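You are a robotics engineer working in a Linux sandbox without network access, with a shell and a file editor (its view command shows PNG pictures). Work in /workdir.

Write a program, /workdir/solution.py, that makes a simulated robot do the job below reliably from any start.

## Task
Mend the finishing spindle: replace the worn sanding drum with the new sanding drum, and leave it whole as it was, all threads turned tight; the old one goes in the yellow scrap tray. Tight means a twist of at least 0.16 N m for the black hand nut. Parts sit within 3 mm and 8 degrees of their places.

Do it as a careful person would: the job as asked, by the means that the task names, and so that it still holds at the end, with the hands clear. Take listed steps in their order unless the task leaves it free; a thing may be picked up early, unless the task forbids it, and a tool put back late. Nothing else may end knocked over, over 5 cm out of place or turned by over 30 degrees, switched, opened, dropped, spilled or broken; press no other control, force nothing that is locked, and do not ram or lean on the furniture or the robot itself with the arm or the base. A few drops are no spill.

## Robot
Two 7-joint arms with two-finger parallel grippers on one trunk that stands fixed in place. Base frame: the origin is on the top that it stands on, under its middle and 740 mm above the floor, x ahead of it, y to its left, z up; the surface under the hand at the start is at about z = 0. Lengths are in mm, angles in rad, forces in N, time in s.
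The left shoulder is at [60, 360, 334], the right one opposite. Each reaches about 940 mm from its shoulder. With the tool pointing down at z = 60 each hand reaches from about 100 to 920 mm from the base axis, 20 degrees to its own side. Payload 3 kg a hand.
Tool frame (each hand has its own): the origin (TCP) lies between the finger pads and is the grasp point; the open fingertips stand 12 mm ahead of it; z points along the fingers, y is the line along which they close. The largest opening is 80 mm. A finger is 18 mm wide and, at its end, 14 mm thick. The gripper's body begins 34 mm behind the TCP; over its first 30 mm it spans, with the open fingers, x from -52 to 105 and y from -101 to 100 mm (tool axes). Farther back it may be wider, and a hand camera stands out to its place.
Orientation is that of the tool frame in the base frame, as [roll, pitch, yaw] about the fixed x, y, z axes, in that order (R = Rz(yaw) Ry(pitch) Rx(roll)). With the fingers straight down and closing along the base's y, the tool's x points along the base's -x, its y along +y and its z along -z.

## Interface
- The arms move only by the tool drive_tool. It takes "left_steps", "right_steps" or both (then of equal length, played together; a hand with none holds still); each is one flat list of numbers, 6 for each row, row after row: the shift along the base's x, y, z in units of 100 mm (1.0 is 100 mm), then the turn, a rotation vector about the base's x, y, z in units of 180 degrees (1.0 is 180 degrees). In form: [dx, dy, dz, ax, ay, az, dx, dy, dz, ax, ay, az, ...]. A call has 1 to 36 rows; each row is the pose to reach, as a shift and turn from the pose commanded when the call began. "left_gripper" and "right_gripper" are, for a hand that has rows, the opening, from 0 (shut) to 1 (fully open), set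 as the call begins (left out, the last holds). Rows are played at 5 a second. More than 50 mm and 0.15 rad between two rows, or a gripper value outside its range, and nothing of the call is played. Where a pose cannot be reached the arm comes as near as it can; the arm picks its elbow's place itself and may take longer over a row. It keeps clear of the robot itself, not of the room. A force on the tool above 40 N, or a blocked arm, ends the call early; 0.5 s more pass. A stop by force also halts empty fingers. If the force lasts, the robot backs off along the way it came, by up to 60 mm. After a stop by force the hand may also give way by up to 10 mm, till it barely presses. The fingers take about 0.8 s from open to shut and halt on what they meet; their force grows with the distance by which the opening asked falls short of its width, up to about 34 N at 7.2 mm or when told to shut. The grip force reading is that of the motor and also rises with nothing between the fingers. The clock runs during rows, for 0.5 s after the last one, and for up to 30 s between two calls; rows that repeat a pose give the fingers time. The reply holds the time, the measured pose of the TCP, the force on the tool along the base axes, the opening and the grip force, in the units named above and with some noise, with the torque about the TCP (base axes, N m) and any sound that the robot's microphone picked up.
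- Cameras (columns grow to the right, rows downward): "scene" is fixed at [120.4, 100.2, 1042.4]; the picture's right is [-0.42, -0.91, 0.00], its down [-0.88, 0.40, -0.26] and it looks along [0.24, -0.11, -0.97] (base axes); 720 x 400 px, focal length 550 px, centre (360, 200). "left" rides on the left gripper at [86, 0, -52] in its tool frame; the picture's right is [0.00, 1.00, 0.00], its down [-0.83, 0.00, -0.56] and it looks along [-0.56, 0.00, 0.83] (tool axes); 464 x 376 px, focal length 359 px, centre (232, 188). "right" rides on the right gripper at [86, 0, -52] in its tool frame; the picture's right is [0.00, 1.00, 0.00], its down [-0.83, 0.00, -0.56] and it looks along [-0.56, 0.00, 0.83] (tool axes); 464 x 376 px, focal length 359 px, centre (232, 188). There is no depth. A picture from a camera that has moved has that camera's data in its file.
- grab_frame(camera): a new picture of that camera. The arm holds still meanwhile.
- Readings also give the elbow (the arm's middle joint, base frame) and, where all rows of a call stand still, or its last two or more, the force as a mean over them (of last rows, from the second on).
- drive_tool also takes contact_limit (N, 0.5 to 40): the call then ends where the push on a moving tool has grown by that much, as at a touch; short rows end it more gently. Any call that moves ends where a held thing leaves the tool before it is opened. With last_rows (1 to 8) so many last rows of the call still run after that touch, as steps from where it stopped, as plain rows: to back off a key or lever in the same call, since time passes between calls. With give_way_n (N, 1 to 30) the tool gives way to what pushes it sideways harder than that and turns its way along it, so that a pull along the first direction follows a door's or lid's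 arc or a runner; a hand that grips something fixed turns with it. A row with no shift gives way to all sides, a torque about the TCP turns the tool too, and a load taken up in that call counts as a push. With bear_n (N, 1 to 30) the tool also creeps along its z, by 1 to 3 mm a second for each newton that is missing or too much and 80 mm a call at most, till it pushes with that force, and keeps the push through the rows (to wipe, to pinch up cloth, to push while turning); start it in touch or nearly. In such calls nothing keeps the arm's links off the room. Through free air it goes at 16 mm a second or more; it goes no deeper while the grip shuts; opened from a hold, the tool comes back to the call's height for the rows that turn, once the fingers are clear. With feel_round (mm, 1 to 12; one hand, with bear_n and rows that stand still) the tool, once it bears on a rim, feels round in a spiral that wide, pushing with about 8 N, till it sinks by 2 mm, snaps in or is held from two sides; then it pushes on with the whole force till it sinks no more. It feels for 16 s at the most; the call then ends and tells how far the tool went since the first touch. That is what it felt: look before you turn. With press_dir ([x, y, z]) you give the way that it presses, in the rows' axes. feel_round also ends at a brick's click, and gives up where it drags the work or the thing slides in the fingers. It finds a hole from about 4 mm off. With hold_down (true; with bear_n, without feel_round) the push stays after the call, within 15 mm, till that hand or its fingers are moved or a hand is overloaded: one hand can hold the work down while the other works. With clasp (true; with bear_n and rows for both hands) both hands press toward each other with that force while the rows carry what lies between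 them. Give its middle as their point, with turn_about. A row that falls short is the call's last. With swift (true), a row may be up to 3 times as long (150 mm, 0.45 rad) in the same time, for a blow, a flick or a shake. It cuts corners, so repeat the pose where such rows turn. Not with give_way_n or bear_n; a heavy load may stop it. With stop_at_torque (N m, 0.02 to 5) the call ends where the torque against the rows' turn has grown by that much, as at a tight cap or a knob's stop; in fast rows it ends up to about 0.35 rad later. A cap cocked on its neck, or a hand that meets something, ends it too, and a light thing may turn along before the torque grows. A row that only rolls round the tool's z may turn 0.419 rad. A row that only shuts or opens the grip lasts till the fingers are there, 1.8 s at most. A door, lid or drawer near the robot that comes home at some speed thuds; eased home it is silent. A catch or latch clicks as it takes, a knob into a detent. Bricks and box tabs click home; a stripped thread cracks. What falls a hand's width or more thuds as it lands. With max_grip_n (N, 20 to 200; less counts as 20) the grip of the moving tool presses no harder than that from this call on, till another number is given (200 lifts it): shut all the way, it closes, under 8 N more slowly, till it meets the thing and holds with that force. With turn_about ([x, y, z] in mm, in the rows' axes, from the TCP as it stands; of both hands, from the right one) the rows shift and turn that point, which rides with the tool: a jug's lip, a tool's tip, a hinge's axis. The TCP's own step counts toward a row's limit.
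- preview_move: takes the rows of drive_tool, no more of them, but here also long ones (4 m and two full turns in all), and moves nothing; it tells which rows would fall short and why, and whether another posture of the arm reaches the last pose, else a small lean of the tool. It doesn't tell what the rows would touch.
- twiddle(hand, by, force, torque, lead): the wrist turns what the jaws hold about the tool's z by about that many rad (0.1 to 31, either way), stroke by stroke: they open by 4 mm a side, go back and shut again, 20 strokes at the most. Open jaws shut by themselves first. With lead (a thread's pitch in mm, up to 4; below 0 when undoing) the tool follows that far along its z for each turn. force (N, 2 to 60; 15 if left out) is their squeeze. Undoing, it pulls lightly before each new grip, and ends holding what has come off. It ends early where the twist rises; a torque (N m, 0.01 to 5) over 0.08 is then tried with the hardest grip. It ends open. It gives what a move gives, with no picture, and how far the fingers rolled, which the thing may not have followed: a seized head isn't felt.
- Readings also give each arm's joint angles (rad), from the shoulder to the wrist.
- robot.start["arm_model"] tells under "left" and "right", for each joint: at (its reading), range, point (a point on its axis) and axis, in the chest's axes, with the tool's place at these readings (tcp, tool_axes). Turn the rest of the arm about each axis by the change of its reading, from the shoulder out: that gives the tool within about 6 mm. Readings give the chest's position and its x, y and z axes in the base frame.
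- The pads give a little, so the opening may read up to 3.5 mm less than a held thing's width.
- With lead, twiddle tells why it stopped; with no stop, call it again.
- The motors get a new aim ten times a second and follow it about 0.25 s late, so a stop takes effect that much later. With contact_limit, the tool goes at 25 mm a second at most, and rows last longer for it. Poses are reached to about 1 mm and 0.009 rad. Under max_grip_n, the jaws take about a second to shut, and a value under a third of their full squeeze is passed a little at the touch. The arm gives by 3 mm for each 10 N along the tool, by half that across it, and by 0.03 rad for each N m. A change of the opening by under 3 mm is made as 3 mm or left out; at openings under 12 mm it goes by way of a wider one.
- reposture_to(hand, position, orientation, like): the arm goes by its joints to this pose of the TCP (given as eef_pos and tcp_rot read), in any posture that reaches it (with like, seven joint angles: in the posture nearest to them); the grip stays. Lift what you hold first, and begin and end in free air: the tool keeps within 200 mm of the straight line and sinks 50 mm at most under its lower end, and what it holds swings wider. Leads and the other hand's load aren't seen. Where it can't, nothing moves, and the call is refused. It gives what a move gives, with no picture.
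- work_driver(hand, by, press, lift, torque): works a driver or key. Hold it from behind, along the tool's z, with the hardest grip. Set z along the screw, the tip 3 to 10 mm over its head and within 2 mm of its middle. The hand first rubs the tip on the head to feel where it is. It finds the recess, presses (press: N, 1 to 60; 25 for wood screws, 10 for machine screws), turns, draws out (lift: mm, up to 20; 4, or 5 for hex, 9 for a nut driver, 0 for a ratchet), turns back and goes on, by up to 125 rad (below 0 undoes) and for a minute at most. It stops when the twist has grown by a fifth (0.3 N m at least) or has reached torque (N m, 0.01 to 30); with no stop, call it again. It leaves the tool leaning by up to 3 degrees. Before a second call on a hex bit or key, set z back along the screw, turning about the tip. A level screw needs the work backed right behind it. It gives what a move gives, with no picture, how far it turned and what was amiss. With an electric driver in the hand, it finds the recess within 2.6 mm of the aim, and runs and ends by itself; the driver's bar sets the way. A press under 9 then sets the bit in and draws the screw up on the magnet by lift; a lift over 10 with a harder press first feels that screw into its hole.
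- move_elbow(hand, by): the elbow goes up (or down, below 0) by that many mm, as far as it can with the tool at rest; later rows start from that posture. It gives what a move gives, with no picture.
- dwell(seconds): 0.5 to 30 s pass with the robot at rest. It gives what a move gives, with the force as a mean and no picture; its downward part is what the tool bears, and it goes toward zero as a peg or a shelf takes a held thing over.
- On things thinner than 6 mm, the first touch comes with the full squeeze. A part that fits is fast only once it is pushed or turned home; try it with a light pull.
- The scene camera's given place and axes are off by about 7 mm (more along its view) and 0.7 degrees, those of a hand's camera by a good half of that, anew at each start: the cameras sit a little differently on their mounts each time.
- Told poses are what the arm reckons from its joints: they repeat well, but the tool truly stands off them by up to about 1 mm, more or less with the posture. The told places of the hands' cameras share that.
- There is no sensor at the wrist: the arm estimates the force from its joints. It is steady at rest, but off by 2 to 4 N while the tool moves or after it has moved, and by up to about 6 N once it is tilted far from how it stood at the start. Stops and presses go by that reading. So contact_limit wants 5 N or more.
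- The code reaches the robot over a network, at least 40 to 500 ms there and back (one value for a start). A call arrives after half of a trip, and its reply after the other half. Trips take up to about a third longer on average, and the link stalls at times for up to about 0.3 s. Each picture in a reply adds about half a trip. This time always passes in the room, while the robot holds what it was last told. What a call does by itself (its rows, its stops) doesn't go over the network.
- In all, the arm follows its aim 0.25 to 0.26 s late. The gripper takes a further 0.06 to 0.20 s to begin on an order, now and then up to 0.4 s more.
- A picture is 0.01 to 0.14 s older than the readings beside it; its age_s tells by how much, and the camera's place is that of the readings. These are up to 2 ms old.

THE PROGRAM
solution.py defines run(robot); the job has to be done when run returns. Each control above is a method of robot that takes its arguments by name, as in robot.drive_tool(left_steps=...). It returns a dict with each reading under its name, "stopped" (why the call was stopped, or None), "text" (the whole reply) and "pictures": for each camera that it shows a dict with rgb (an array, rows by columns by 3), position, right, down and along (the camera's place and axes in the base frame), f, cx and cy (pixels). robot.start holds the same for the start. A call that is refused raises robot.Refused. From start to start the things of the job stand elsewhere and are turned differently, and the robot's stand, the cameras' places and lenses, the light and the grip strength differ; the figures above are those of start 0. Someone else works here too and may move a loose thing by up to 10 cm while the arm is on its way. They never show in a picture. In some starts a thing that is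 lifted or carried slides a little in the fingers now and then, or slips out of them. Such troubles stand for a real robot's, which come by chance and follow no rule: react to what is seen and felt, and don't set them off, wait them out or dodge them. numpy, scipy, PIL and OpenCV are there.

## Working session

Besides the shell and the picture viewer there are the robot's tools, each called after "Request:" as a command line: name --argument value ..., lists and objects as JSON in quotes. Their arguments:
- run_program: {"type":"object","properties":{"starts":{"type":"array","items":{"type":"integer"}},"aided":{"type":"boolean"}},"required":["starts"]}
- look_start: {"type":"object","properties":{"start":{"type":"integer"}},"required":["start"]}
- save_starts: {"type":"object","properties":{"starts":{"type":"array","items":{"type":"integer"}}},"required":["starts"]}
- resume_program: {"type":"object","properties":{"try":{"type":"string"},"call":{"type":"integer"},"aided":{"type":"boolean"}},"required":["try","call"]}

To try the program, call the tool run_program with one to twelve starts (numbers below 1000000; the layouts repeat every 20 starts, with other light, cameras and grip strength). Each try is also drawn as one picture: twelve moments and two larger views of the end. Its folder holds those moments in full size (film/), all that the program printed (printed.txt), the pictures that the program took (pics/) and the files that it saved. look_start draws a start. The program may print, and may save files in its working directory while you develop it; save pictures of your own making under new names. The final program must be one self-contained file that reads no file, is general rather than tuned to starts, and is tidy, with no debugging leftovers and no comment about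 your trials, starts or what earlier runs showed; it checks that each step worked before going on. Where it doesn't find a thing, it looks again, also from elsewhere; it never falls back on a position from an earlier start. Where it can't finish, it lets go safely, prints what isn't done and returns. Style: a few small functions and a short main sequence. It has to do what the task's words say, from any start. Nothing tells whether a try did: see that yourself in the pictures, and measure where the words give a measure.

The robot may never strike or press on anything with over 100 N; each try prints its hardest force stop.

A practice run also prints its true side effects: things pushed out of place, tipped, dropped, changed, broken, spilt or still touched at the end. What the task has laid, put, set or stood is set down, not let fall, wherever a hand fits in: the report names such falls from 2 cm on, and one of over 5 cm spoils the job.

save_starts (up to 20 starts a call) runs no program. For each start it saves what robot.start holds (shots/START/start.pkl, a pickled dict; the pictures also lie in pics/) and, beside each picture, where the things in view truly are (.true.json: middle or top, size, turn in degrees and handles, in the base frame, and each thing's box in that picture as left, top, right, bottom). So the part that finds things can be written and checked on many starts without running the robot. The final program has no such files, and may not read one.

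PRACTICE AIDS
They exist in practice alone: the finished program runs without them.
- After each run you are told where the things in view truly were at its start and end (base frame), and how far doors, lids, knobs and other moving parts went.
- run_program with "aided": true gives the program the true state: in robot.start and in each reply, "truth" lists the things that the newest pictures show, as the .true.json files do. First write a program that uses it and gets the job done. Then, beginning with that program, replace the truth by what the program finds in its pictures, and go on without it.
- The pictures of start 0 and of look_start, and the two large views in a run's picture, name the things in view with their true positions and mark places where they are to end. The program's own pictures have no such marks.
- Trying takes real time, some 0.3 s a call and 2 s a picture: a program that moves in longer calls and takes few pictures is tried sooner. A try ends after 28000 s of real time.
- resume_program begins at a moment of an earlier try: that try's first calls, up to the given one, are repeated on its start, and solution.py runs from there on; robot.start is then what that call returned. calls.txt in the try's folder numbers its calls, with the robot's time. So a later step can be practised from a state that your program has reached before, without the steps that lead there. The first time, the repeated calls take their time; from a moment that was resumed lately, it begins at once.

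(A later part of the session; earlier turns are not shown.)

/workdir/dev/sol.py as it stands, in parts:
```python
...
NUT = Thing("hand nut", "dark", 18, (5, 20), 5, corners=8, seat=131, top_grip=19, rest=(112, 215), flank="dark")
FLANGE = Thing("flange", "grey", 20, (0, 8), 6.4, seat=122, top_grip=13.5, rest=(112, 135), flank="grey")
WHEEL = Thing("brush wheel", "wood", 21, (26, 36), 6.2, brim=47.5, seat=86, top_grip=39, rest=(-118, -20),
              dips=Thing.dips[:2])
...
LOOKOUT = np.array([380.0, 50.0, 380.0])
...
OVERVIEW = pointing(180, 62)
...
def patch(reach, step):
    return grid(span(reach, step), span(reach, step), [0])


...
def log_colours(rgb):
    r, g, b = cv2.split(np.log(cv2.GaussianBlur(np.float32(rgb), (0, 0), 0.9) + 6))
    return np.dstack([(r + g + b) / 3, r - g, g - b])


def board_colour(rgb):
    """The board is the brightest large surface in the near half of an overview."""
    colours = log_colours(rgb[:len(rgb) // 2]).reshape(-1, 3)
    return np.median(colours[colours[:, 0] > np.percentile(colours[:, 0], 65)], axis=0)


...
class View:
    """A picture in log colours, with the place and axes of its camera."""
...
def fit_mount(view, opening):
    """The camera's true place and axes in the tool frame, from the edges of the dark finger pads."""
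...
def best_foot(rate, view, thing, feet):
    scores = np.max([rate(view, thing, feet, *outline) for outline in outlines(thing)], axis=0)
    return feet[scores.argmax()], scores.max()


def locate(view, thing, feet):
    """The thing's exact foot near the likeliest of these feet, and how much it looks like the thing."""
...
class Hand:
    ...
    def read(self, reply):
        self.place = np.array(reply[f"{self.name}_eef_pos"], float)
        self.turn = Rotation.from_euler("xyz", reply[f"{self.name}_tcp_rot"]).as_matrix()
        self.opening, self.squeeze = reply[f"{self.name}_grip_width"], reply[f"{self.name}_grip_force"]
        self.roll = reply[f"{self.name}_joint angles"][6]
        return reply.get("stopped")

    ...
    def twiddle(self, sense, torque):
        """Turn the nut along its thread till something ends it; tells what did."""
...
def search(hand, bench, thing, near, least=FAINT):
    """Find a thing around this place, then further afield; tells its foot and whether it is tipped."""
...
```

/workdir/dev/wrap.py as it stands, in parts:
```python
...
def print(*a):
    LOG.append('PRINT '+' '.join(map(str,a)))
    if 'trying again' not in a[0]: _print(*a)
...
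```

Request:
run_program --starts '[1010,1011,1012,1013,1014,1015,1016,1017,1018,1019]'

```text
start 1010: the program ran to its end; ended at 1120 s after 481 calls; force stops 0; side effects: none; picture: runs/058_start1010/film.png
truly, at the start (base frame, mm): new sanding drum middle [216.0, -122.0, 25.0], turned -139.0 degrees; polishing brush wheel middle [370.0, 60.0, 104.0], turned -90.0 degrees; steel flange middle [370.0, 60.0, 126.0], turned -90.0 degrees; black hand nut middle [370.0, 60.0, 141.0], turned -90.0 degrees; scrap tray top [425.0, -115.0, 16.0], turned -90.0 degrees; spindle leaflet middle [637.0, 44.0, 133.0], turned -92.0 degrees; spindle stand middle [370.0, 60.0, 77.0], turned -90.0 degrees; blue work t-shirt middle [482.0, 543.0, 44.0], its own corners (two of the hem, then the upper outer ends) [[388.0, 535.0, 4.0], [492.0, 562.0, 2.0], [401.0, 414.0, 12.0], [413.0, 602.0, 1.0]], the middle of its top edge [592.0, 511.0, 4.0], 12% lying open; spindle board middle [370.0, 60.0, 6.0], turned -90.0 degrees
truly, at the end (base frame, mm): polishing brush wheel middle [370.0, 61.0, 104.0], turned -90.0 degrees; steel flange middle [370.0, 60.0, 126.0], turned -91.0 degrees; black hand nut middle [370.0, 60.0, 141.0], turned -91.0 degrees; worn sanding drum middle [425.0, -115.0, 33.0], turned -90.0 degrees; scrap tray top [425.0, -115.0, 16.0], turned -90.0 degrees; blue work t-shirt middle [482.0, 543.0, 44.0], its own corners (two of the hem, then the upper outer ends) [[388.0, 535.0, 4.0], [492.0, 562.0, 2.0], [401.0, 414.0, 12.0], [413.0, 602.0, 1.0]], the middle of its top edge [592.0, 511.0, 4.0], 12% lying open; orange buffing cloth middle [486.0, -369.0, 15.0], its own corners [[435.0, -349.0, 1.0], [372.0, -402.0, 12.0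], [586.0, -337.0, 1.0], [544.0, -268.0, 1.0]], 30% lying open
flange: it slipped out of the fingers; trying again
flange: it slipped out of the fingers; trying again
The new drum is fitted, the nut is tight and the worn drum is in the scrap tray.

start 1011: the program ran to its end; ended at 1267 s after 464 calls; force stops 1, the hardest at 40 N; side effects: none; picture: runs/058_start1011/film.png
truly, at the start (base frame, mm): new sanding drum middle [285.0, -75.0, 29.0], turned -90.0 degrees; brass spacer middle [370.0, 60.0, 79.0], turned -90.0 degrees; polishing brush wheel middle [370.0, 60.0, 104.0], turned -90.0 degrees; steel flange middle [370.0, 60.0, 126.0], turned -90.0 degrees; black hand nut middle [370.0, 60.0, 141.0], turned -90.0 degrees; worn sanding drum middle [370.0, 60.0, 55.0], turned -90.0 degrees; yellow scrap tray middle [425.0, -115.0, 25.0], turned -90.0 degrees; orange buffing cloth middle [486.0, -369.0, 15.0], its own corners [[435.0, -349.0, 1.0], [372.0, -402.0, 12.0], [586.0, -337.0, 1.0], [544.0, -268.0, 1.0]], 30% lying open; spindle leaflet middle [635.0, 24.0, 133.0], turned -90.0 degrees; blue work t-shirt middle [482.0, 543.0, 44.0], its own corners (two of the hem, then the upper outer ends) [[388.0, 535.0, 4.0], [492.0, 562.0, 2.0], [401.0, 414.0, 12.0], [413.0, 602.0, 1.0]], the middle of its top edge [592.0, 511.0, 4.0], 12% lying open; spindle stand middle [370.0, 60.0, 77.0], turned -90.0 degrees; spindle board middle [370.0, 60.0, 6.0], turned -90.0 degrees
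truly, at the end (base frame, mm): new sanding drum middle [374.0, 56.0, 55.0], turned -74.0 degrees; brass spacer middle [374.0, 56.0, 79.0], turned -60.0 degrees; polishing brush wheel middle [373.0, 56.0, 104.0], turned -72.0 degrees; steel flange middle [373.0, 56.0, 126.0], turned -72.0 degrees; black hand nut middle [373.0, 56.0, 141.0], turned -158.0 degrees; worn sanding drum middle [424.0, -118.0, 33.0], turned -58.0 degrees; scrap tray top [425.0, -115.0, 16.0], turned -90.0 degrees; blue work t-shirt middle [482.0, 543.0, 44.0], its own corners (two of the hem, then the upper outer ends) [[388.0, 535.0, 4.0], [492.0, 562.0, 2.0], [401.0, 414.0, 12.0], [413.0, 602.0, 1.0]], the middle of its top edge [592.0, 511.0, 4.0], 12% lying open; orange buffing cloth middle [486.0, -369.0, 15.0], its own corners [[435.0, -349.0, 1.0], [372.0, -402.0, 12.0], [586.0, -337.0, 1.0], [544.0, -268.0, 1.0]], 30% lying open
hand nut: it did not draw tight on its seat; trying again
The new drum is fitted, the nut is tight and the worn drum is in the scrap tray.

start 1012: the program ran to its end; ended at 1187 s after 426 calls; force stops 0; side effects: none; picture: runs/058_start1012/film.png
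truly, at the start (base frame, mm): polishing brush wheel middle [270.0, 10.0, 104.0], turned -90.0 degrees; steel flange middle [270.0, 10.0, 126.0], turned -90.0 degrees; black hand nut middle [270.0, 10.0, 141.0], turned -90.0 degrees; worn sanding drum middle [270.0, 10.0, 55.0], turned -90.0 degrees; scrap tray top [325.0, -165.0, 16.0], turned -90.0 degrees; spindle leaflet middle [532.0, 66.0, 133.0], turned -88.0 degrees; orange buffing cloth middle [386.0, -419.0, 15.0], its own corners [[335.0, -399.0, 1.0], [272.0, -452.0, 12.0], [486.0, -387.0, 1.0], [444.0, -318.0, 1.0]], 30% lying open; yellow scrap tray middle [325.0, -165.0, 25.0], turned -90.0 degrees; spindle stand middle [270.0, 10.0, 77.0], turned -90.0 degrees
truly, at the end (base frame, mm): new sanding drum middle [270.0, 10.0, 55.0], turned 162.0 degrees; polishing brush wheel middle [270.0, 11.0, 104.0], turned -90.0 degrees; steel flange middle [270.0, 11.0, 126.0], turned -90.0 degrees; black hand nut middle [270.0, 10.0, 141.0], turned -114.0 degrees; worn sanding drum middle [325.0, -166.0, 33.0], turned -88.0 degrees; scrap tray top [325.0, -165.0, 16.0], turned -90.0 degrees; blue work t-shirt middle [382.0, 493.0, 44.0], its own corners (two of the hem, then the upper outer ends) [[288.0, 485.0, 4.0], [392.0, 512.0, 2.0], [301.0, 364.0, 12.0], [313.0, 552.0, 1.0]], the middle of its top edge [492.0, 461.0, 4.0], 12% lying open; orange buffing cloth middle [386.0, -419.0, 15.0], its own corners [[335.0, -399.0, 1.0], [272.0, -452.0, 12.0], [486.0, -387.0, 1.0], [444.0, -318.0, 1.0]], 30% lying open
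spacer: it slipped out of the fingers; trying again
The new drum is fitted, the nut is tight and the worn drum is in the scrap tray.

start 1013: the program ran to its end; ended at 1073 s after 412 calls; force stops 0; side effects: none; picture: runs/058_start1013/film.png
truly, at the start (base frame, mm): new sanding drum middle [196.0, -178.0, 29.0], turned 5.0 degrees; brass spacer middle [320.0, 10.0, 79.0], turned -90.0 degrees; polishing brush wheel middle [320.0, 10.0, 104.0], turned -90.0 degrees; steel flange middle [320.0, 10.0, 126.0], turned -90.0 degrees; black hand nut middle [320.0, 10.0, 141.0], turned -90.0 degrees; worn sanding drum middle [320.0, 10.0, 55.0], turned -90.0 degrees; spindle leaflet middle [586.0, 44.0, 133.0], turned -91.0 degrees; orange buffing cloth middle [436.0, -419.0, 15.0], its own corners [[385.0, -399.0, 1.0], [322.0, -452.0, 12.0], [536.0, -387.0, 1.0], [494.0, -318.0, 1.0]], 30% lying open; yellow scrap tray middle [375.0, -165.0, 25.0], turned -90.0 degrees; spindle stand middle [320.0, 10.0, 77.0], turned -90.0 degrees; spindle board middle [320.0, 10.0, 6.0], turned -90.0 degrees
truly, at the end (base frame, mm): new sanding drum middle [320.0, 10.0, 55.0], turned 5.0 degrees; brass spacer middle [320.0, 10.0, 79.0], turned -89.0 degrees; polishing brush wheel middle [320.0, 10.0, 104.0], turned -90.0 degrees; steel flange middle [320.0, 10.0, 126.0], turned -90.0 degrees; black hand nut middle [320.0, 10.0, 141.0], turned -93.0 degrees; worn sanding drum middle [378.0, -165.0, 33.0], turned -89.0 degrees; scrap tray top [375.0, -165.0, 16.0], turned -90.0 degrees; orange buffing cloth middle [436.0, -419.0, 15.0], its own corners [[385.0, -399.0, 1.0], [322.0, -452.0, 12.0], [536.0, -387.0, 1.0], [494.0, -318.0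, 1.0]], 30% lying open
The new drum is fitted, the nut is tight and the worn drum is in the scrap tray.

start 1014: the program ran to its end; ended at 1028 s after 411 calls; force stops 0; side effects: none; picture: runs/058_start1014/film.png
truly, at the start (base frame, mm): new sanding drum middle [147.0, -179.0, 29.0], turned -101.0 degrees; polishing brush wheel middle [270.0, 10.0, 104.0], turned -90.0 degrees; steel flange middle [270.0, 10.0, 126.0], turned -90.0 degrees; black hand nut middle [270.0, 10.0, 141.0], turned -90.0 degrees; worn sanding drum middle [270.0, 10.0, 55.0], turned -90.0 degrees; scrap tray top [273.0, -165.0, 16.0], turned 75.0 degrees; spindle leaflet middle [532.0, -6.0, 133.0], turned -92.0 degrees; orange buffing cloth middle [386.0, -419.0, 15.0], its own corners [[335.0, -399.0, 1.0], [272.0, -452.0, 12.0], [486.0, -387.0, 1.0], [444.0, -318.0, 1.0]], 30% lying open; spindle stand middle [270.0, 10.0, 77.0], turned -90.0 degrees; spindle board middle [270.0, 10.0, 6.0], turned -90.0 degrees
truly, at the end (base frame, mm): new sanding drum middle [270.0, 10.0, 55.0], turned -111.0 degrees; polishing brush wheel middle [270.0, 10.0, 104.0], turned -89.0 degrees; steel flange middle [271.0, 10.0, 126.0], turned -91.0 degrees; black hand nut middle [270.0, 10.0, 141.0], turned -92.0 degrees; worn sanding drum middle [275.0, -166.0, 33.0], turned -90.0 degrees; scrap tray top [273.0, -165.0, 16.0], turned 75.0 degrees; orange buffing cloth middle [386.0, -419.0, 15.0], its own corners [[335.0, -399.0, 1.0], [272.0, -452.0, 12.0], [486.0, -387.0, 1.0], [444.0, -318.0, 1.0]], 30% lying open
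The new drum is fitted, the nut is tight and the worn drum is in the scrap tray.

start 1015: the program ran to its end; ended at 1457 s after 453 calls; force stops 0; side effects: none; picture: runs/058_start1015/film.png
truly, at the start (base frame, mm): new sanding drum middle [183.0, -25.0, 29.0], turned 53.0 degrees; polishing brush wheel middle [320.0, 160.0, 104.0], turned -90.0 degrees; steel flange middle [320.0, 160.0, 126.0], turned -90.0 degrees; black hand nut middle [320.0, 160.0, 141.0], turned -90.0 degrees; scrap tray top [375.0, -15.0, 16.0], turned -90.0 degrees; blue work t-shirt middle [432.0, 643.0, 44.0], its own corners (two of the hem, then the upper outer ends) [[338.0, 635.0, 4.0], [442.0, 662.0, 2.0], [351.0, 514.0, 12.0], [363.0, 702.0, 1.0]], the middle of its top edge [542.0, 611.0, 4.0], 12% lying open; spindle leaflet middle [584.0, 169.0, 133.0], turned -92.0 degrees
truly, at the end (base frame, mm): polishing brush wheel middle [321.0, 160.0, 104.0], turned -90.0 degrees; steel flange middle [320.0, 161.0, 126.0], turned -90.0 degrees; black hand nut middle [320.0, 160.0, 141.0], turned 169.0 degrees; worn sanding drum middle [378.0, -16.0, 33.0], turned -89.0 degrees; scrap tray top [375.0, -15.0, 16.0], turned -90.0 degrees; blue work t-shirt middle [432.0, 643.0, 44.0], its own corners (two of the hem, then the upper outer ends) [[338.0, 635.0, 4.0], [442.0, 662.0, 2.0], [351.0, 514.0, 12.0], [363.0, 702.0, 1.0]], the middle of its top edge [542.0, 611.0, 4.0], 12% lying open; orange buffing cloth middle [436.0, -269.0, 15.0], its own corners [[385.0, -249.0, 1.0], [322.0, -302.0, 12.0], [536.0, -237.0, 1.0], [494.0, -168.0, 1.0]], 30% lying open
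hand nut: it did not draw tight on its seat; trying again
The new drum is fitted, the nut is tight and the worn drum is in the scrap tray.

start 1016: the program ran to its end; ended at 1041 s after 405 calls; force stops 0; side effects: none; picture: runs/058_start1016/film.png
truly, at the start (base frame, mm): new sanding drum middle [285.0, -75.0, 29.0], turned -90.0 degrees; polishing brush wheel middle [370.0, 60.0, 104.0], turned -90.0 degrees; steel flange middle [370.0, 60.0, 126.0], turned -90.0 degrees; black hand nut middle [370.0, 60.0, 141.0], turned -90.0 degrees; scrap tray top [425.0, -115.0, 16.0], turned -90.0 degrees; spindle leaflet middle [639.0, 24.0, 133.0], turned -91.0 degrees; yellow scrap tray middle [425.0, -115.0, 25.0], turned -90.0 degrees; spindle stand middle [370.0, 60.0, 77.0], turned -90.0 degrees; blue work t-shirt middle [482.0, 543.0, 44.0], its own corners (two of the hem, then the upper outer ends) [[388.0, 535.0, 4.0], [492.0, 562.0, 2.0], [401.0, 414.0, 12.0], [413.0, 602.0, 1.0]], the middle of its top edge [592.0, 511.0, 4.0], 12% lying open; spindle board middle [370.0, 60.0, 6.0], turned -90.0 degrees; orange buffing cloth middle [486.0, -369.0, 15.0], its own corners [[435.0, -349.0, 1.0], [372.0, -402.0, 12.0], [586.0, -337.0, 1.0], [544.0, -268.0, 1.0]], 30% lying open
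truly, at the end (base frame, mm): polishing brush wheel middle [370.0, 60.0, 104.0], turned -90.0 degrees; steel flange middle [370.0, 60.0, 126.0], turned -90.0 degrees; black hand nut middle [370.0, 60.0, 141.0], turned -92.0 degrees; worn sanding drum middle [426.0, -117.0, 33.0], turned -89.0 degrees; scrap tray top [425.0, -116.0, 16.0], turned -90.0 degrees; blue work t-shirt middle [482.0, 543.0, 44.0], its own corners (two of the hem, then the upper outer ends) [[388.0, 535.0, 4.0], [492.0, 562.0, 2.0], [401.0, 414.0, 12.0], [413.0, 602.0, 1.0]], the middle of its top edge [592.0, 511.0, 4.0], 12% lying open; orange buffing cloth middle [486.0, -369.0, 15.0], its own corners [[435.0, -349.0, 1.0], [372.0, -402.0, 12.0], [586.0, -337.0, 1.0], [544.0, -268.0, 1.0]], 30% lying open
The new drum is fitted, the nut is tight and the worn drum is in the scrap tray.

start 1017: the program ran to its end; ended at 1064 s after 414 calls; force stops 0; side effects: none; picture: runs/058_start1017/film.png
truly, at the start (base frame, mm): new sanding drum middle [184.0, -216.0, 29.0], turned -35.0 degrees; polishing brush wheel middle [320.0, -40.0, 104.0], turned -90.0 degrees; steel flange middle [320.0, -40.0, 126.0], turned -90.0 degrees; black hand nut middle [320.0, -40.0, 141.0], turned -90.0 degrees; worn sanding drum middle [320.0, -40.0, 55.0], turned -90.0 degrees; scrap tray top [375.0, -215.0, 16.0], turned -90.0 degrees; orange buffing cloth middle [436.0, -469.0, 15.0], its own corners [[385.0, -449.0, 1.0], [322.0, -502.0, 12.0], [536.0, -437.0, 1.0], [494.0, -368.0, 1.0]], 30% lying open; spindle leaflet middle [577.0, -45.0, 133.0], turned -89.0 degrees; spindle stand middle [320.0, -40.0, 77.0], turned -90.0 degrees; yellow scrap tray middle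 [375.0, -215.0, 25.0], turned -90.0 degrees; spindle board middle [320.0, -40.0, 6.0], turned -90.0 degrees
truly, at the end (base frame, mm): new sanding drum middle [319.0, -40.0, 55.0], turned -46.0 degrees; polishing brush wheel middle [319.0, -40.0, 104.0], turned -92.0 degrees; steel flange middle [319.0, -40.0, 126.0], turned -93.0 degrees; black hand nut middle [319.0, -40.0, 141.0], turned -96.0 degrees; worn sanding drum middle [377.0, -217.0, 33.0], turned -88.0 degrees; scrap tray top [375.0, -215.0, 16.0], turned -90.0 degrees; blue work t-shirt middle [432.0, 443.0, 44.0], its own corners (two of the hem, then the upper outer ends) [[338.0, 435.0, 4.0], [443.0, 461.0, 2.0], [351.0, 314.0, 12.0], [363.0, 502.0, 1.0]], the middle of its top edge [542.0, 411.0, 4.0], 12% lying open; orange buffing cloth middle [436.0, -469.0, 15.0], its own corners [[385.0, -449.0, 1.0], [322.0, -502.0, 12.0], [536.0, -437.0, 1.0], [494.0, -368.0, 1.0]], 30% lying open
The new drum is fitted, the nut is tight and the worn drum is in the scrap tray.

start 1018: the program ran to its end; ended at 1080 s after 400 calls; force stops 0; side effects: none; picture: runs/058_start1018/film.png
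truly, at the start (base frame, mm): new sanding drum middle [285.0, -75.0, 29.0], turned -90.0 degrees; polishing brush wheel middle [370.0, 60.0, 104.0], turned -90.0 degrees; steel flange middle [370.0, 60.0, 126.0], turned -90.0 degrees; black hand nut middle [370.0, 60.0, 141.0], turned -90.0 degrees; worn sanding drum middle [370.0, 60.0, 55.0], turned -90.0 degrees; scrap tray top [425.0, -115.0, 16.0], turned -90.0 degrees; orange buffing cloth middle [486.0, -369.0, 15.0], its own corners [[435.0, -349.0, 1.0], [372.0, -402.0, 12.0], [586.0, -337.0, 1.0], [544.0, -268.0, 1.0]], 30% lying open; spindle leaflet middle [632.0, 27.0, 133.0], turned -91.0 degrees; yellow scrap tray middle [425.0, -115.0, 25.0], turned -90.0 degrees; spindle stand middle [370.0, 60.0, 77.0], turned -90.0 degrees
truly, at the end (base frame, mm): new sanding drum middle [370.0, 61.0, 55.0], turned -89.0 degrees; polishing brush wheel middle [370.0, 61.0, 104.0], turned -90.0 degrees; steel flange middle [370.0, 60.0, 126.0], turned -91.0 degrees; black hand nut middle [370.0, 60.0, 141.0], turned -92.0 degrees; worn sanding drum middle [426.0, -116.0, 33.0], turned -89.0 degrees; scrap tray top [425.0, -115.0, 16.0], turned -90.0 degrees; orange buffing cloth middle [486.0, -369.0, 15.0], its own corners [[435.0, -349.0, 1.0], [372.0, -402.0, 12.0], [586.0, -337.0, 1.0], [544.0, -268.0, 1.0]], 30% lying open
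The new drum is fitted, the nut is tight and the worn drum is in the scrap tray.

start 1019: the program ran to its end; ended at 1150 s after 409 calls; force stops 0; side effects: none; picture: runs/058_start1019/film.png
truly, at the start (base frame, mm): new sanding drum middle [285.0, -125.0, 29.0], turned -90.0 degrees; polishing brush wheel middle [370.0, 10.0, 104.0], turned -90.0 degrees; steel flange middle [370.0, 10.0, 126.0], turned -90.0 degrees; black hand nut middle [370.0, 10.0, 141.0], turned -90.0 degrees; worn sanding drum middle [370.0, 10.0, 55.0], turned -90.0 degrees; scrap tray top [425.0, -165.0, 16.0], turned -90.0 degrees; spindle leaflet middle [632.0, 29.0, 133.0], turned -93.0 degrees; orange buffing cloth middle [486.0, -419.0, 15.0], its own corners [[435.0, -399.0, 1.0], [372.0, -452.0, 12.0], [586.0, -387.0, 1.0], [544.0, -318.0, 1.0]], 30% lying open; yellow scrap tray middle [425.0, -165.0, 25.0], turned -90.0 degrees; spindle stand middle [370.0, 10.0, 77.0], turned -90.0 degrees; spindle board middle [370.0, 10.0, 6.0], turned -90.0 degrees; blue work t-shirt middle [482.0, 493.0, 44.0], its own corners (two of the hem, then the upper outer ends) [[388.0, 485.0, 4.0], [493.0, 511.0, 2.0], [401.0, 364.0, 12.0], [413.0, 552.0, 1.0]], the middle of its top edge [592.0, 461.0, 4.0], 12% lying open
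truly, at the end (base frame, mm): new sanding drum middle [370.0, 10.0, 55.0], turned -89.0 degrees; polishing brush wheel middle [370.0, 10.0, 104.0], turned -90.0 degrees; steel flange middle [370.0, 10.0, 126.0], turned -90.0 degrees; black hand nut middle [370.0, 10.0, 141.0], turned -92.0 degrees; worn sanding drum middle [424.0, -166.0, 33.0], turned -90.0 degrees; scrap tray top [425.0, -165.0, 16.0], turned -90.0 degrees; orange buffing cloth middle [486.0, -419.0, 15.0], its own corners [[435.0, -399.0, 1.0], [372.0, -452.0, 12.0], [586.0, -387.0, 1.0], [544.0, -318.0, 1.0]], 30% lying open
The new drum is fitted, the nut is tight and the worn drum is in the scrap tray.
```

```bash
cd /workdir && ls runs/058_start1011; grep -n -i "twiddle" runs/058_start1011/calls.txt | cut -c1-330; echo; grep -n -i "twiddle" runs/058_start1015/calls.txt | cut -c1-330; echo; grep -n -i "twiddle" runs/058_start1016/calls.txt | cut -c1-330; grep -n -i "force on\|40 N\|above" runs/058_start1011/calls.txt | cut -c1-300 | head
```

```text
calls.txt
film
film.png
pics
printed.txt
solution.py
37:37 107.7 s twiddle
38:38 170.3 s twiddle
39:39 230.7 s twiddle
387:387 878.0 s twiddle
402:402 967.3 s twiddle
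403:403 1004.8 s twiddle
436:436 1132.2 s twiddle
437:437 1198.3 s twiddle
438:438 1224.7 s twiddle

40:40 119.1 s twiddle
41:41 182.1 s twiddle
42:42 244.0 s twiddle
376:376 976.3 s twiddle
377:377 1030.3 s twiddle
391:391 1123.2 s twiddle
392:392 1186.2 s twiddle
426:426 1321.8 s twiddle
427:427 1388.7 s twiddle
428:428 1414.6 s twiddle

37:37 110.0 s twiddle
38:38 172.5 s twiddle
39:39 234.5 s twiddle
379:379 912.3 s twiddle
380:380 977.0 s twiddle
381:381 1003.6 s twiddle
```

View /workdir/runs/058_start1011/film.png

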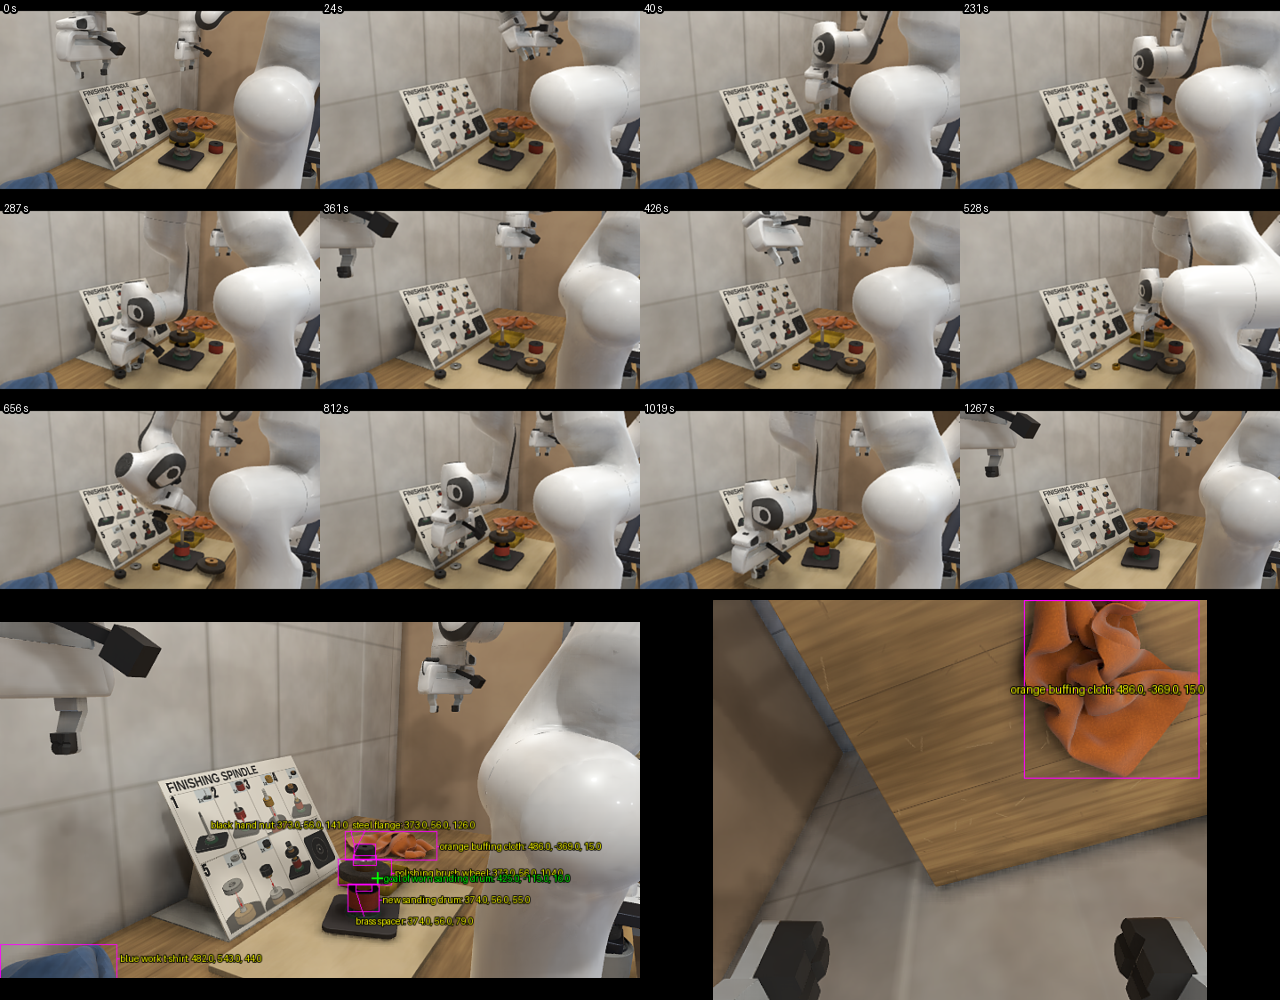

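```bash
cd /workdir && ls runs/058_start1011/pics | grep png | tr '\n' ' '; cat dev/mont.py; sed -n 30,45p runs/058_start1011/calls.txt
```

```text
000_left.png 000_right.png 000_scene.png 012_left.png 014_left.png 017_left.png 021_left.png 026_left.png 031_left.png 036_left.png 038_left.png 061_left.png 068_left.png 071_left.png 087_left.png 099_right.png 102_right.png 105_right.png 110_right.png 114_right.png 129_right.png 145_left.png 150_left.png 166_left.png 173_left.png 177_left.png 194_left.png 201_left.png 205_left.png 218_left.png 229_left.png 233_left.png 239_left.png 243_left.png 257_left.png 264_left.png 267_left.png 272_left.png 290_left.png 296_left.png 301_left.png 306_left.png 323_left.png 338_right.png 343_right.png 348_right.png 362_right.png 376_left.png 380_left.png 385_left.png 399_left.png 404_left.png 407_left.png 411_left.png 429_left.png 431_left.png 450_left.png 455_left.png 458_left.png 463_left.png 482_left.png 486_left.png 491_left.png import sys
from PIL import Image
# usage: mont.py out cols scale files...
out,cols,sc=sys.argv[1],int(sys.argv[2]),float(sys.argv[3])
ims=[Image.open(f).convert('RGB') for f in sys.argv[4:]]
ims=[i.resize((int(i.width*sc),int(i.height*sc)),Image.LANCZOS) for i in ims]
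w=max(i.width for i in ims);h=max(i.height for i in ims)
W=Image.new('RGB',(w*cols,h*((len(ims)+cols-1)//cols)))
for k,i in enumerate(ims): W.paste(i,((k%cols)*w,(k//cols)*h))
W.save(out)
30 36.0 s grab_frame
31 38.5 s drive_tool
32 38.7 s grab_frame
33 39.9 s drive_tool
34 41.0 s drive_tool
35 44.1 s drive_tool
36 45.8 s drive_tool
37 107.7 s twiddle
38 170.3 s twiddle
39 230.7 s twiddle
40 232.2 s drive_tool
41 234.5 s drive_tool
42 240.5 s drive_tool
43 241.5 s drive_tool
44 244.0 s drive_tool
45 246.3 s drive_tool
```

```bash
cd /workdir/runs/058_start1011/pics && python3 /workdir/dev/mont.py /workdir/tmp/m.png 4 0.7 038_left.png 071_left.png 145_left.png 173_left.png 201_left.png 233_left.png 380_left.png 399_left.png 407_left.png 429_left.png 431_left.png 482_left.png
```

```text
(no output)
```

View /workdir/tmp/m.png

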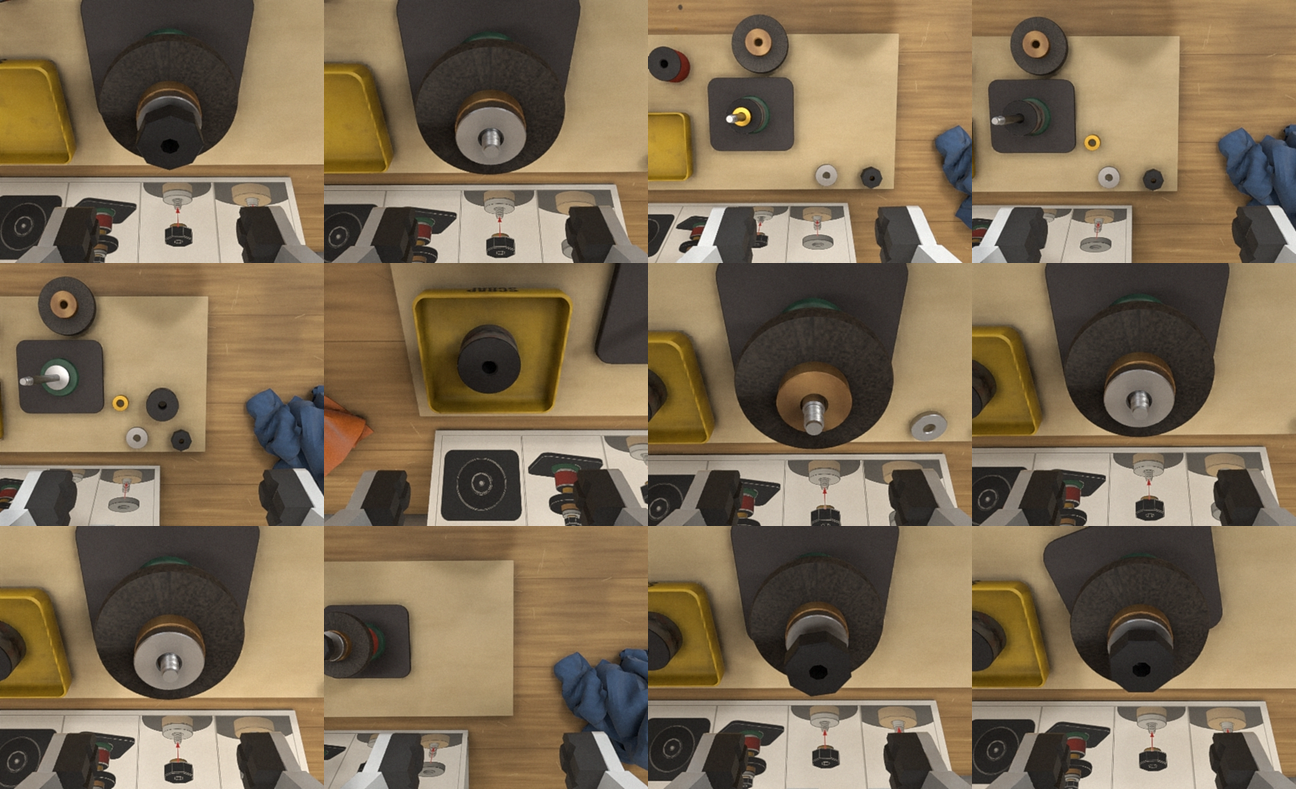

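```bash
cd /workdir/runs/058_start1011/pics && python3 /workdir/dev/mont.py /workdir/tmp/m.png 3 0.8 431_left.png 455_left.png 458_left.png; cd /workdir; cat > solution.py <<'EOF'
def run(robot):
    r=robot.start
    print([l for l in r['text'].split('\n') if not l.startswith(('right','chest','left_joint','left_elbow'))])
EOF
cp solution.py dev/peek.py
```

```text
(no output)
```

View /workdir/tmp/m.png

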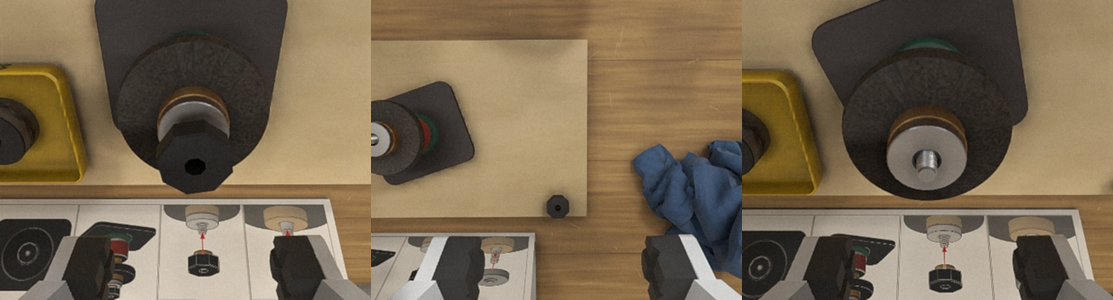

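Request:
resume_program --try "058_start1011" --call 387

```text
start 1011: the program ran to its end; ended at 878 s after 0 calls; force stops 1, the hardest at 40 N; side effects: spindle nut is still touched; picture: runs/059_start1011/film.png
truly, at the start (base frame, mm): new sanding drum middle [285.0, -75.0, 29.0], turned -90.0 degrees; brass spacer middle [370.0, 60.0, 79.0], turned -90.0 degrees; polishing brush wheel middle [370.0, 60.0, 104.0], turned -90.0 degrees; steel flange middle [370.0, 60.0, 126.0], turned -90.0 degrees; black hand nut middle [370.0, 60.0, 141.0], turned -90.0 degrees; worn sanding drum middle [370.0, 60.0, 55.0], turned -90.0 degrees; yellow scrap tray middle [425.0, -115.0, 25.0], turned -90.0 degrees; orange buffing cloth middle [486.0, -369.0, 15.0], its own corners [[435.0, -349.0, 1.0], [372.0, -402.0, 12.0], [586.0, -337.0, 1.0], [544.0, -268.0, 1.0]], 30% lying open; spindle leaflet middle [635.0, 24.0, 133.0], turned -90.0 degrees; blue work t-shirt middle [482.0, 543.0, 44.0], its own corners (two of the hem, then the upper outer ends) [[388.0, 535.0, 4.0], [492.0, 562.0, 2.0], [401.0, 414.0, 12.0], [413.0, 602.0, 1.0]], the middle of its top edge [592.0, 511.0, 4.0], 12% lying open; spindle stand middle [370.0, 60.0, 77.0], turned -90.0 degrees; spindle board middle [370.0, 60.0, 6.0], turned -90.0 degrees
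truly, at the end (base frame, mm): new sanding drum middle [371.0, 60.0, 55.0], turned -91.0 degrees; brass spacer middle [371.0, 60.0, 79.0], turned -76.0 degrees; polishing brush wheel middle [371.0, 60.0, 104.0], turned -90.0 degrees; steel flange middle [370.0, 60.0, 126.0], turned -88.0 degrees; black hand nut middle [370.0, 60.0, 153.0], turned -148.0 degrees; spindle stand middle [370.0, 60.0, 77.0], turned -90.0 degrees; spindle board middle [370.0, 60.0, 6.0], turned -90.0 degrees; yellow scrap tray middle [425.0, -115.0, 25.0], turned -90.0 degrees; spindle leaflet middle [635.0, 24.0, 133.0], turned -90.0 degrees; orange buffing cloth middle [486.0, -369.0, 15.0], its own corners [[435.0, -349.0, 1.0], [372.0, -402.0, 12.0], [586.0, -337.0, 1.0], [544.0, -268.0, 1.0]], 30% lying open
['time: 878.0', 'left_eef_pos: [371.1, 58.1, 160.5]', 'left_tcp_rot: [-3.138, -0.008, 2.161]', 'left_wrist_force: [-1.4, -0.2, -0.1]', 'left_torque: [-0.05, -0.02, -0.05]', 'left_grip_width: 37.4', 'left_grip_force: 20.7', 'stops so far: 1, the hardest at 40 N', 'stopped: the force on the tool passed its limit at 40 N (the readings are from after the stop); the commanded pose is now the measured one', 'fingers rolled: 0.716', 'strokes: 1']
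```

```bash
cd /workdir && grep -l "did not draw tight" runs/*/log.txt runs/*/printed.txt; cat > dev/nut.py <<'EOF'
import sys,glob,re
for r in sorted(sum((glob.glob('/workdir/runs/'+a) for a in sys.argv[1:]),[])):
    try: L=[l for l in open(r+'/log.txt').read().split('\n') if re.match(r'\d+ t=',l)]
    except: continue
    f=lambda l: re.search(r'p=\[[^]]*\]',l)[0][2:]+' '+re.search(r'w=\S+',l)[0]+' '+re.search(r'F=\[[^]]*\]',l)[0]
    for i,l in enumerate(L):
        if 'twidd' in l and 'twidd' not in L[i-1] and ' lim ' in L[i-1]:
            j=i
            while 'twidd' in L[j+1]: j+=1
            print(r[14:],f(L[i-1]),'->',j-i+1,re.search(r'p=\[[^]]*\]',L[j])[0],round(sum(float(re.search(r'rolled: ([-\d.]+)',x)[1]) for x in L[i:j+1] if 'rolled' in x),1),re.search(r"stopped: .{0,40}",L[j])[0][9:])
EOF
python3 dev/nut.py '04[3-9]*' '05*'
```

```text
runs/056_start460/log.txt
runs/058_start1011/printed.txt
runs/058_start1015/printed.txt
043_start206 [371.1, -40.3, 159.8] w=37.0 F=[-0.2, -0.6, 0.6] -> 3 p=[370.3, -39.4, 148.6] 37.7 the twist at the wrist rose to the torqu
043_start208 [371.0, 159.4, 158.6] w=34.8 F=[1.5, -1.2, 0.2] -> 3 p=[370.3, 159.7, 148.6] 37.7 the twist at the wrist rose to the torqu
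043_start212 [270.7, 10.3, 158.6] w=37.4 F=[1.6, -2.7, -1.1] -> 3 p=[270.5, 10.4, 148.1] 37.8 the twist at the wrist rose to the torqu
044_start215 [320.7, 159.7, 159.1] w=36.5 F=[-1.0, -2.8, 1.1] -> 3 p=[319.7, 159.5, 148.8] 37.7 the twist at the wrist rose to the torqu
047_start308 [372.6, 160.2, 159.0] w=37.3 F=[3.0, 1.2, 0.0] -> 3 p=[371.2, 160.3, 148.6] 37.8 the twist at the wrist rose to the torqu
047_start311 [372.4, 60.1, 158.0] w=37.4 F=[-1.7, 0.2, 0.4] -> 3 p=[370.2, 60.0, 146.7] 37.8 the twist at the wrist rose to the torqu
047_start312 [270.6, 10.5, 158.2] w=37.4 F=[-0.4, 0.6, 0.6] -> 3 p=[270.1, 10.6, 147.5] 37.6 the twist at the wrist rose to the torqu
047_start314 [270.4, 10.2, 158.4] w=37.2 F=[-0.4, -3.5, -0.9] -> 3 p=[269.8, 10.3, 149.8] 37.8 the twist at the wrist rose to the torqu
047_start315 [320.0, 159.7, 158.1] w=37.2 F=[-1.1, -2.9, 1.7] -> 3 p=[319.8, 160.0, 148.9] 37.6 the twist at the wrist rose to the torqu
047_start316 [370.8, 60.0, 158.9] w=37.2 F=[-2.7, 0.4, 0.2] -> 3 p=[370.0, 60.0, 149.5] 37.9 the twist at the wrist rose to the torqu
047_start318 [371.6, 60.0, 158.8] w=37.2 F=[0.7, 0.2, 0.1] -> 3 p=[369.9, 60.0, 148.2] 37.9 the twist at the wrist rose to the torqu
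047_start319 [370.1, 10.0, 158.7] w=37.2 F=[-3.3, 1.4, 1.3] -> 3 p=[369.6, 9.7, 147.7] 37.5 the twist at the wrist rose to the torqu
049_start1006 [371.0, -40.7, 158.5] w=37.4 F=[-0.1, 1.0, 1.3] -> 3 p=[370.9, -40.3, 149.0] 37.9 the twist at the wrist rose to the torqu
049_start1007 [371.3, 60.0, 159.5] w=37.2 F=[-0.1, 1.0, 2.7] -> 3 p=[370.9, 60.0, 150.0] 38.0 the twist at the wrist rose to the torqu
049_start1008 [371.6, 159.4, 158.6] w=37.1 F=[1.6, -0.8, -0.2] -> 3 p=[369.5, 158.9, 147.0] 37.7 the twist at the wrist rose to the torqu
051_start400 [371.6, 59.7, 159.3] w=37.1 F=[-0.5, -0.3, -0.1] -> 3 p=[370.5, 60.0, 147.9] 38.0 the twist at the wrist rose to the torqu
055_start444 [270.4, 10.6, 157.9] w=35.2 F=[-1.4, 0.0, -0.3] -> 3 p=[269.3, 10.1, 148.2] 37.8 the twist at the wrist rose to the torqu
055_start448 [372.2, 160.1, 160.5] w=34.5 F=[-0.5, 0.7, 2.0] -> 3 p=[370.3, 159.9, 150.1] 37.9 the twist at the wrist rose to the torqu
055_start452 [271.5, 7.2, 158.7] w=34.8 F=[-1.0, -0.8, 1.5] -> 3 p=[271.1, 7.2, 146.4] 37.8 the twist at the wrist rose to the torqu
056_start460 [372.0, 59.9, 160.7] w=35.1 F=[-0.7, 0.7, 1.3] -> 1 p=[372.0, 60.1, 157.6] 4.0 the grip shut on nothing']
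056_start460 [371.6, 59.8, 158.7] w=36.7 F=[-0.2, 0.6, 0.5] -> 3 p=[370.6, 60.5, 149.2] 38.0 the twist at the wrist rose to the torqu
056_start464 [272.4, 8.2, 159.2] w=36.5 F=[0.0, 1.2, 1.0] -> 3 p=[271.3, 8.3, 149.6] 37.9 the twist at the wrist rose to the torqu
056_start475 [321.5, 159.7, 159.1] w=37.4 F=[1.3, -1.5, -2.5] -> 3 p=[321.0, 159.4, 147.9] 38.6 the twist at the wrist rose to the torqu
057_start488 [371.2, 159.8, 159.0] w=34.6 F=[1.1, -0.3, -0.6] -> 3 p=[370.6, 159.9, 148.0] 37.7 the twist at the wrist rose to the torqu
057_start492 [270.2, 10.1, 159.1] w=35.0 F=[2.4, -1.2, -0.2] -> 3 p=[268.4, 9.7, 147.5] 37.8 the twist at the wrist rose to the torqu
057_start497 [320.9, -42.9, 158.7] w=34.8 F=[2.9, 0.6, 0.1] -> 3 p=[320.7, -42.9, 150.3] 37.5 the twist at the wrist rose to the torqu
```

Request:
resume_program --try "058_start1011" --call 386

```text
start 1011: the program ran to its end; ended at 874 s after 0 calls; force stops 0; side effects: spindle nut is still touched; picture: runs/060_start1011/film.png
truly, at the start (base frame, mm): new sanding drum middle [285.0, -75.0, 29.0], turned -90.0 degrees; brass spacer middle [370.0, 60.0, 79.0], turned -90.0 degrees; polishing brush wheel middle [370.0, 60.0, 104.0], turned -90.0 degrees; steel flange middle [370.0, 60.0, 126.0], turned -90.0 degrees; black hand nut middle [370.0, 60.0, 141.0], turned -90.0 degrees; worn sanding drum middle [370.0, 60.0, 55.0], turned -90.0 degrees; yellow scrap tray middle [425.0, -115.0, 25.0], turned -90.0 degrees; orange buffing cloth middle [486.0, -369.0, 15.0], its own corners [[435.0, -349.0, 1.0], [372.0, -402.0, 12.0], [586.0, -337.0, 1.0], [544.0, -268.0, 1.0]], 30% lying open; spindle leaflet middle [635.0, 24.0, 133.0], turned -90.0 degrees; blue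 work t-shirt middle [482.0, 543.0, 44.0], its own corners (two of the hem, then the upper outer ends) [[388.0, 535.0, 4.0], [492.0, 562.0, 2.0], [401.0, 414.0, 12.0], [413.0, 602.0, 1.0]], the middle of its top edge [592.0, 511.0, 4.0], 12% lying open; spindle stand middle [370.0, 60.0, 77.0], turned -90.0 degrees; spindle board middle [370.0, 60.0, 6.0], turned -90.0 degrees
truly, at the end (base frame, mm): new sanding drum middle [370.0, 60.0, 55.0], turned -91.0 degrees; brass spacer middle [371.0, 60.0, 79.0], turned -76.0 degrees; polishing brush wheel middle [371.0, 60.0, 104.0], turned -90.0 degrees; steel flange middle [371.0, 60.0, 126.0], turned -90.0 degrees; black hand nut middle [371.0, 57.0, 152.0], turned -93.0 degrees; spindle stand middle [370.0, 60.0, 77.0], turned -90.0 degrees; spindle board middle [370.0, 60.0, 6.0], turned -90.0 degrees; yellow scrap tray middle [425.0, -115.0, 25.0], turned -90.0 degrees; spindle leaflet middle [635.0, 24.0, 133.0], turned -90.0 degrees; orange buffing cloth middle [486.0, -369.0, 15.0], its own corners [[435.0, -349.0, 1.0], [372.0, -402.0, 12.0], [586.0, -337.0, 1.0], [544.0, -268.0, 1.0]], 30% lying open
['time: 873.4', 'left_eef_pos: [372.2, 57.2, 161.4]', 'left_tcp_rot: [3.139, -0.003, 3.136]', 'left_wrist_force: [-1.4, 2.8, 2.5]', 'left_torque: [-0.35, 0.0, -0.09]', 'left_grip_width: 37.3', 'left_grip_force: 26.7', "left joints allow a turn about the tool's z of: [4.363, -1.222]", "stopped in row 3 (left hand): the force on the tool changed by as much as was asked; the commanded pose now lies on the row's line, as far along as the tool got"]
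```

```bash
cd /workdir && cat runs/058_start1011/pics/407_left.json; ls runs/058_start1011/pics | head -12; cat > dev/plain.py <<'EOF'
import sys,glob,json; sys.path.insert(0,'/workdir/dev')
from sol import *
from PIL import Image
np.set_printoptions(precision=2,suppress=True,linewidth=200)
def load(f):
    c=json.load(open(f[:-4]+'.json')); return np.array(Image.open(f).convert('RGB')),np.array(c['position']),np.array([c['right'],c['down'],c['along']]),c
def views(r,arm='left'):
    F=sorted(glob.glob(f'/workdir/runs/{r}/pics/*_{arm}.png'))[1:]
    rgb,pos,ax,c=load(F[1]); opt=c['f'],np.array([c['cx'],c['cy']])-.5
    mount=((pos-LOOKOUT)@OVERVIEW,ax@OVERVIEW); P=[load(f)[0] for f in F[:3]]
    m=fit_mount(View(log_colours(np.max(P,0)),*opt,*mount),60); tint=np.median([board_colour(p) for p in P],0)
    out={}
    for f in F:
        rgb,pos,ax,c=load(f); R=np.linalg.solve(mount[1],ax).T; p=pos-R@mount[0]
        out[int(f.split('/')[-1].split('_')[0])]=(View(log_colours(rgb)-tint,*opt,p+R@m[0],m[1]@R.T),p,rgb)
    return out
EOF
cat > /tmp/t.py <<'EOF'
import sys; sys.path.insert(0,'/workdir/dev')
from plain import *
V=views('058_start1011')
for i,th in ((38,NUT),(71,FLANGE),(380,WHEEL),(399,FLANGE),(407,FLANGE),(458,FLANGE)):
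    v,p,rgb=V[i]; F=np.array([370,60,th.seat])+patch(16,2)
    print(i,p,best_foot(likeness,v,th,F),locate(v,th,F))
EOF
python3 /tmp/t.py
```

```text
{"position": [284.4, 58.7, 246.9], "right": [-0.0002, 1.0, -0.0025], "down": [0.8266, 0.0016, 0.5628], "along": [0.5628, -0.0019, -0.8266], "f": 358.9, "cx": 232.0, "cy": 188.0, "age_s": 0.045}000_left.json
000_left.png
000_right.json
000_right.png
000_scene.json
000_scene.png
012_left.json
012_left.png
014_left.json
014_left.png
017_left.json
017_left.png
38 [369.57  57.75 208.4 ] (array([370.,  58., 131.]), np.float64(0.9945627175478982)) (array([369.8 ,  59.66, 131.  ]), np.float64(0.9945627175478982))
71 [370.51  58.64 193.57] (array([372.,  62., 122.]), np.float64(0.9804028371823068)) (array([369.83,  59.49, 122.  ]), np.float64(0.9804028371823068))
380 [371.14  59.83 182.45] (array([372.,  62.,  86.]), np.float64(0.9055831766602807)) (array([370.04,  59.99,  86.  ]), np.float64(0.9055831766602807))
399 [371.46  58.32 193.61] (array([372.,  62., 122.]), np.float64(0.958732151143017)) (array([370.48,  59.19, 122.  ]), np.float64(0.958732151143017))
407 [371.97  57.62 193.83] (array([370.,  62., 122.]), np.float64(0.9674311266073061)) (array([370.74,  58.99, 122.  ]), np.float64(0.9674311266073061))
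458 [371.96  58.22 193.74] (array([376.,  58., 122.]), np.float64(0.9819519934395701)) (array([373.29,  55.63, 122.  ]), np.float64(0.9819519934395701))
```

```bash
cd /workdir && cat > solution.py <<'EOF'
def show(r): print([l for l in r['text'].split('\n') if not l.startswith(('right','chest','left_joint','left joint','left_elbow','time'))])
def run(robot):
    show(robot.start)
    for i in range(3):
        r=robot.twiddle(hand='left',by=20,force=20,torque=0.35,lead=1.5); show(r)
        if r['stopped']: break
EOF
```

```text
(no output)
```

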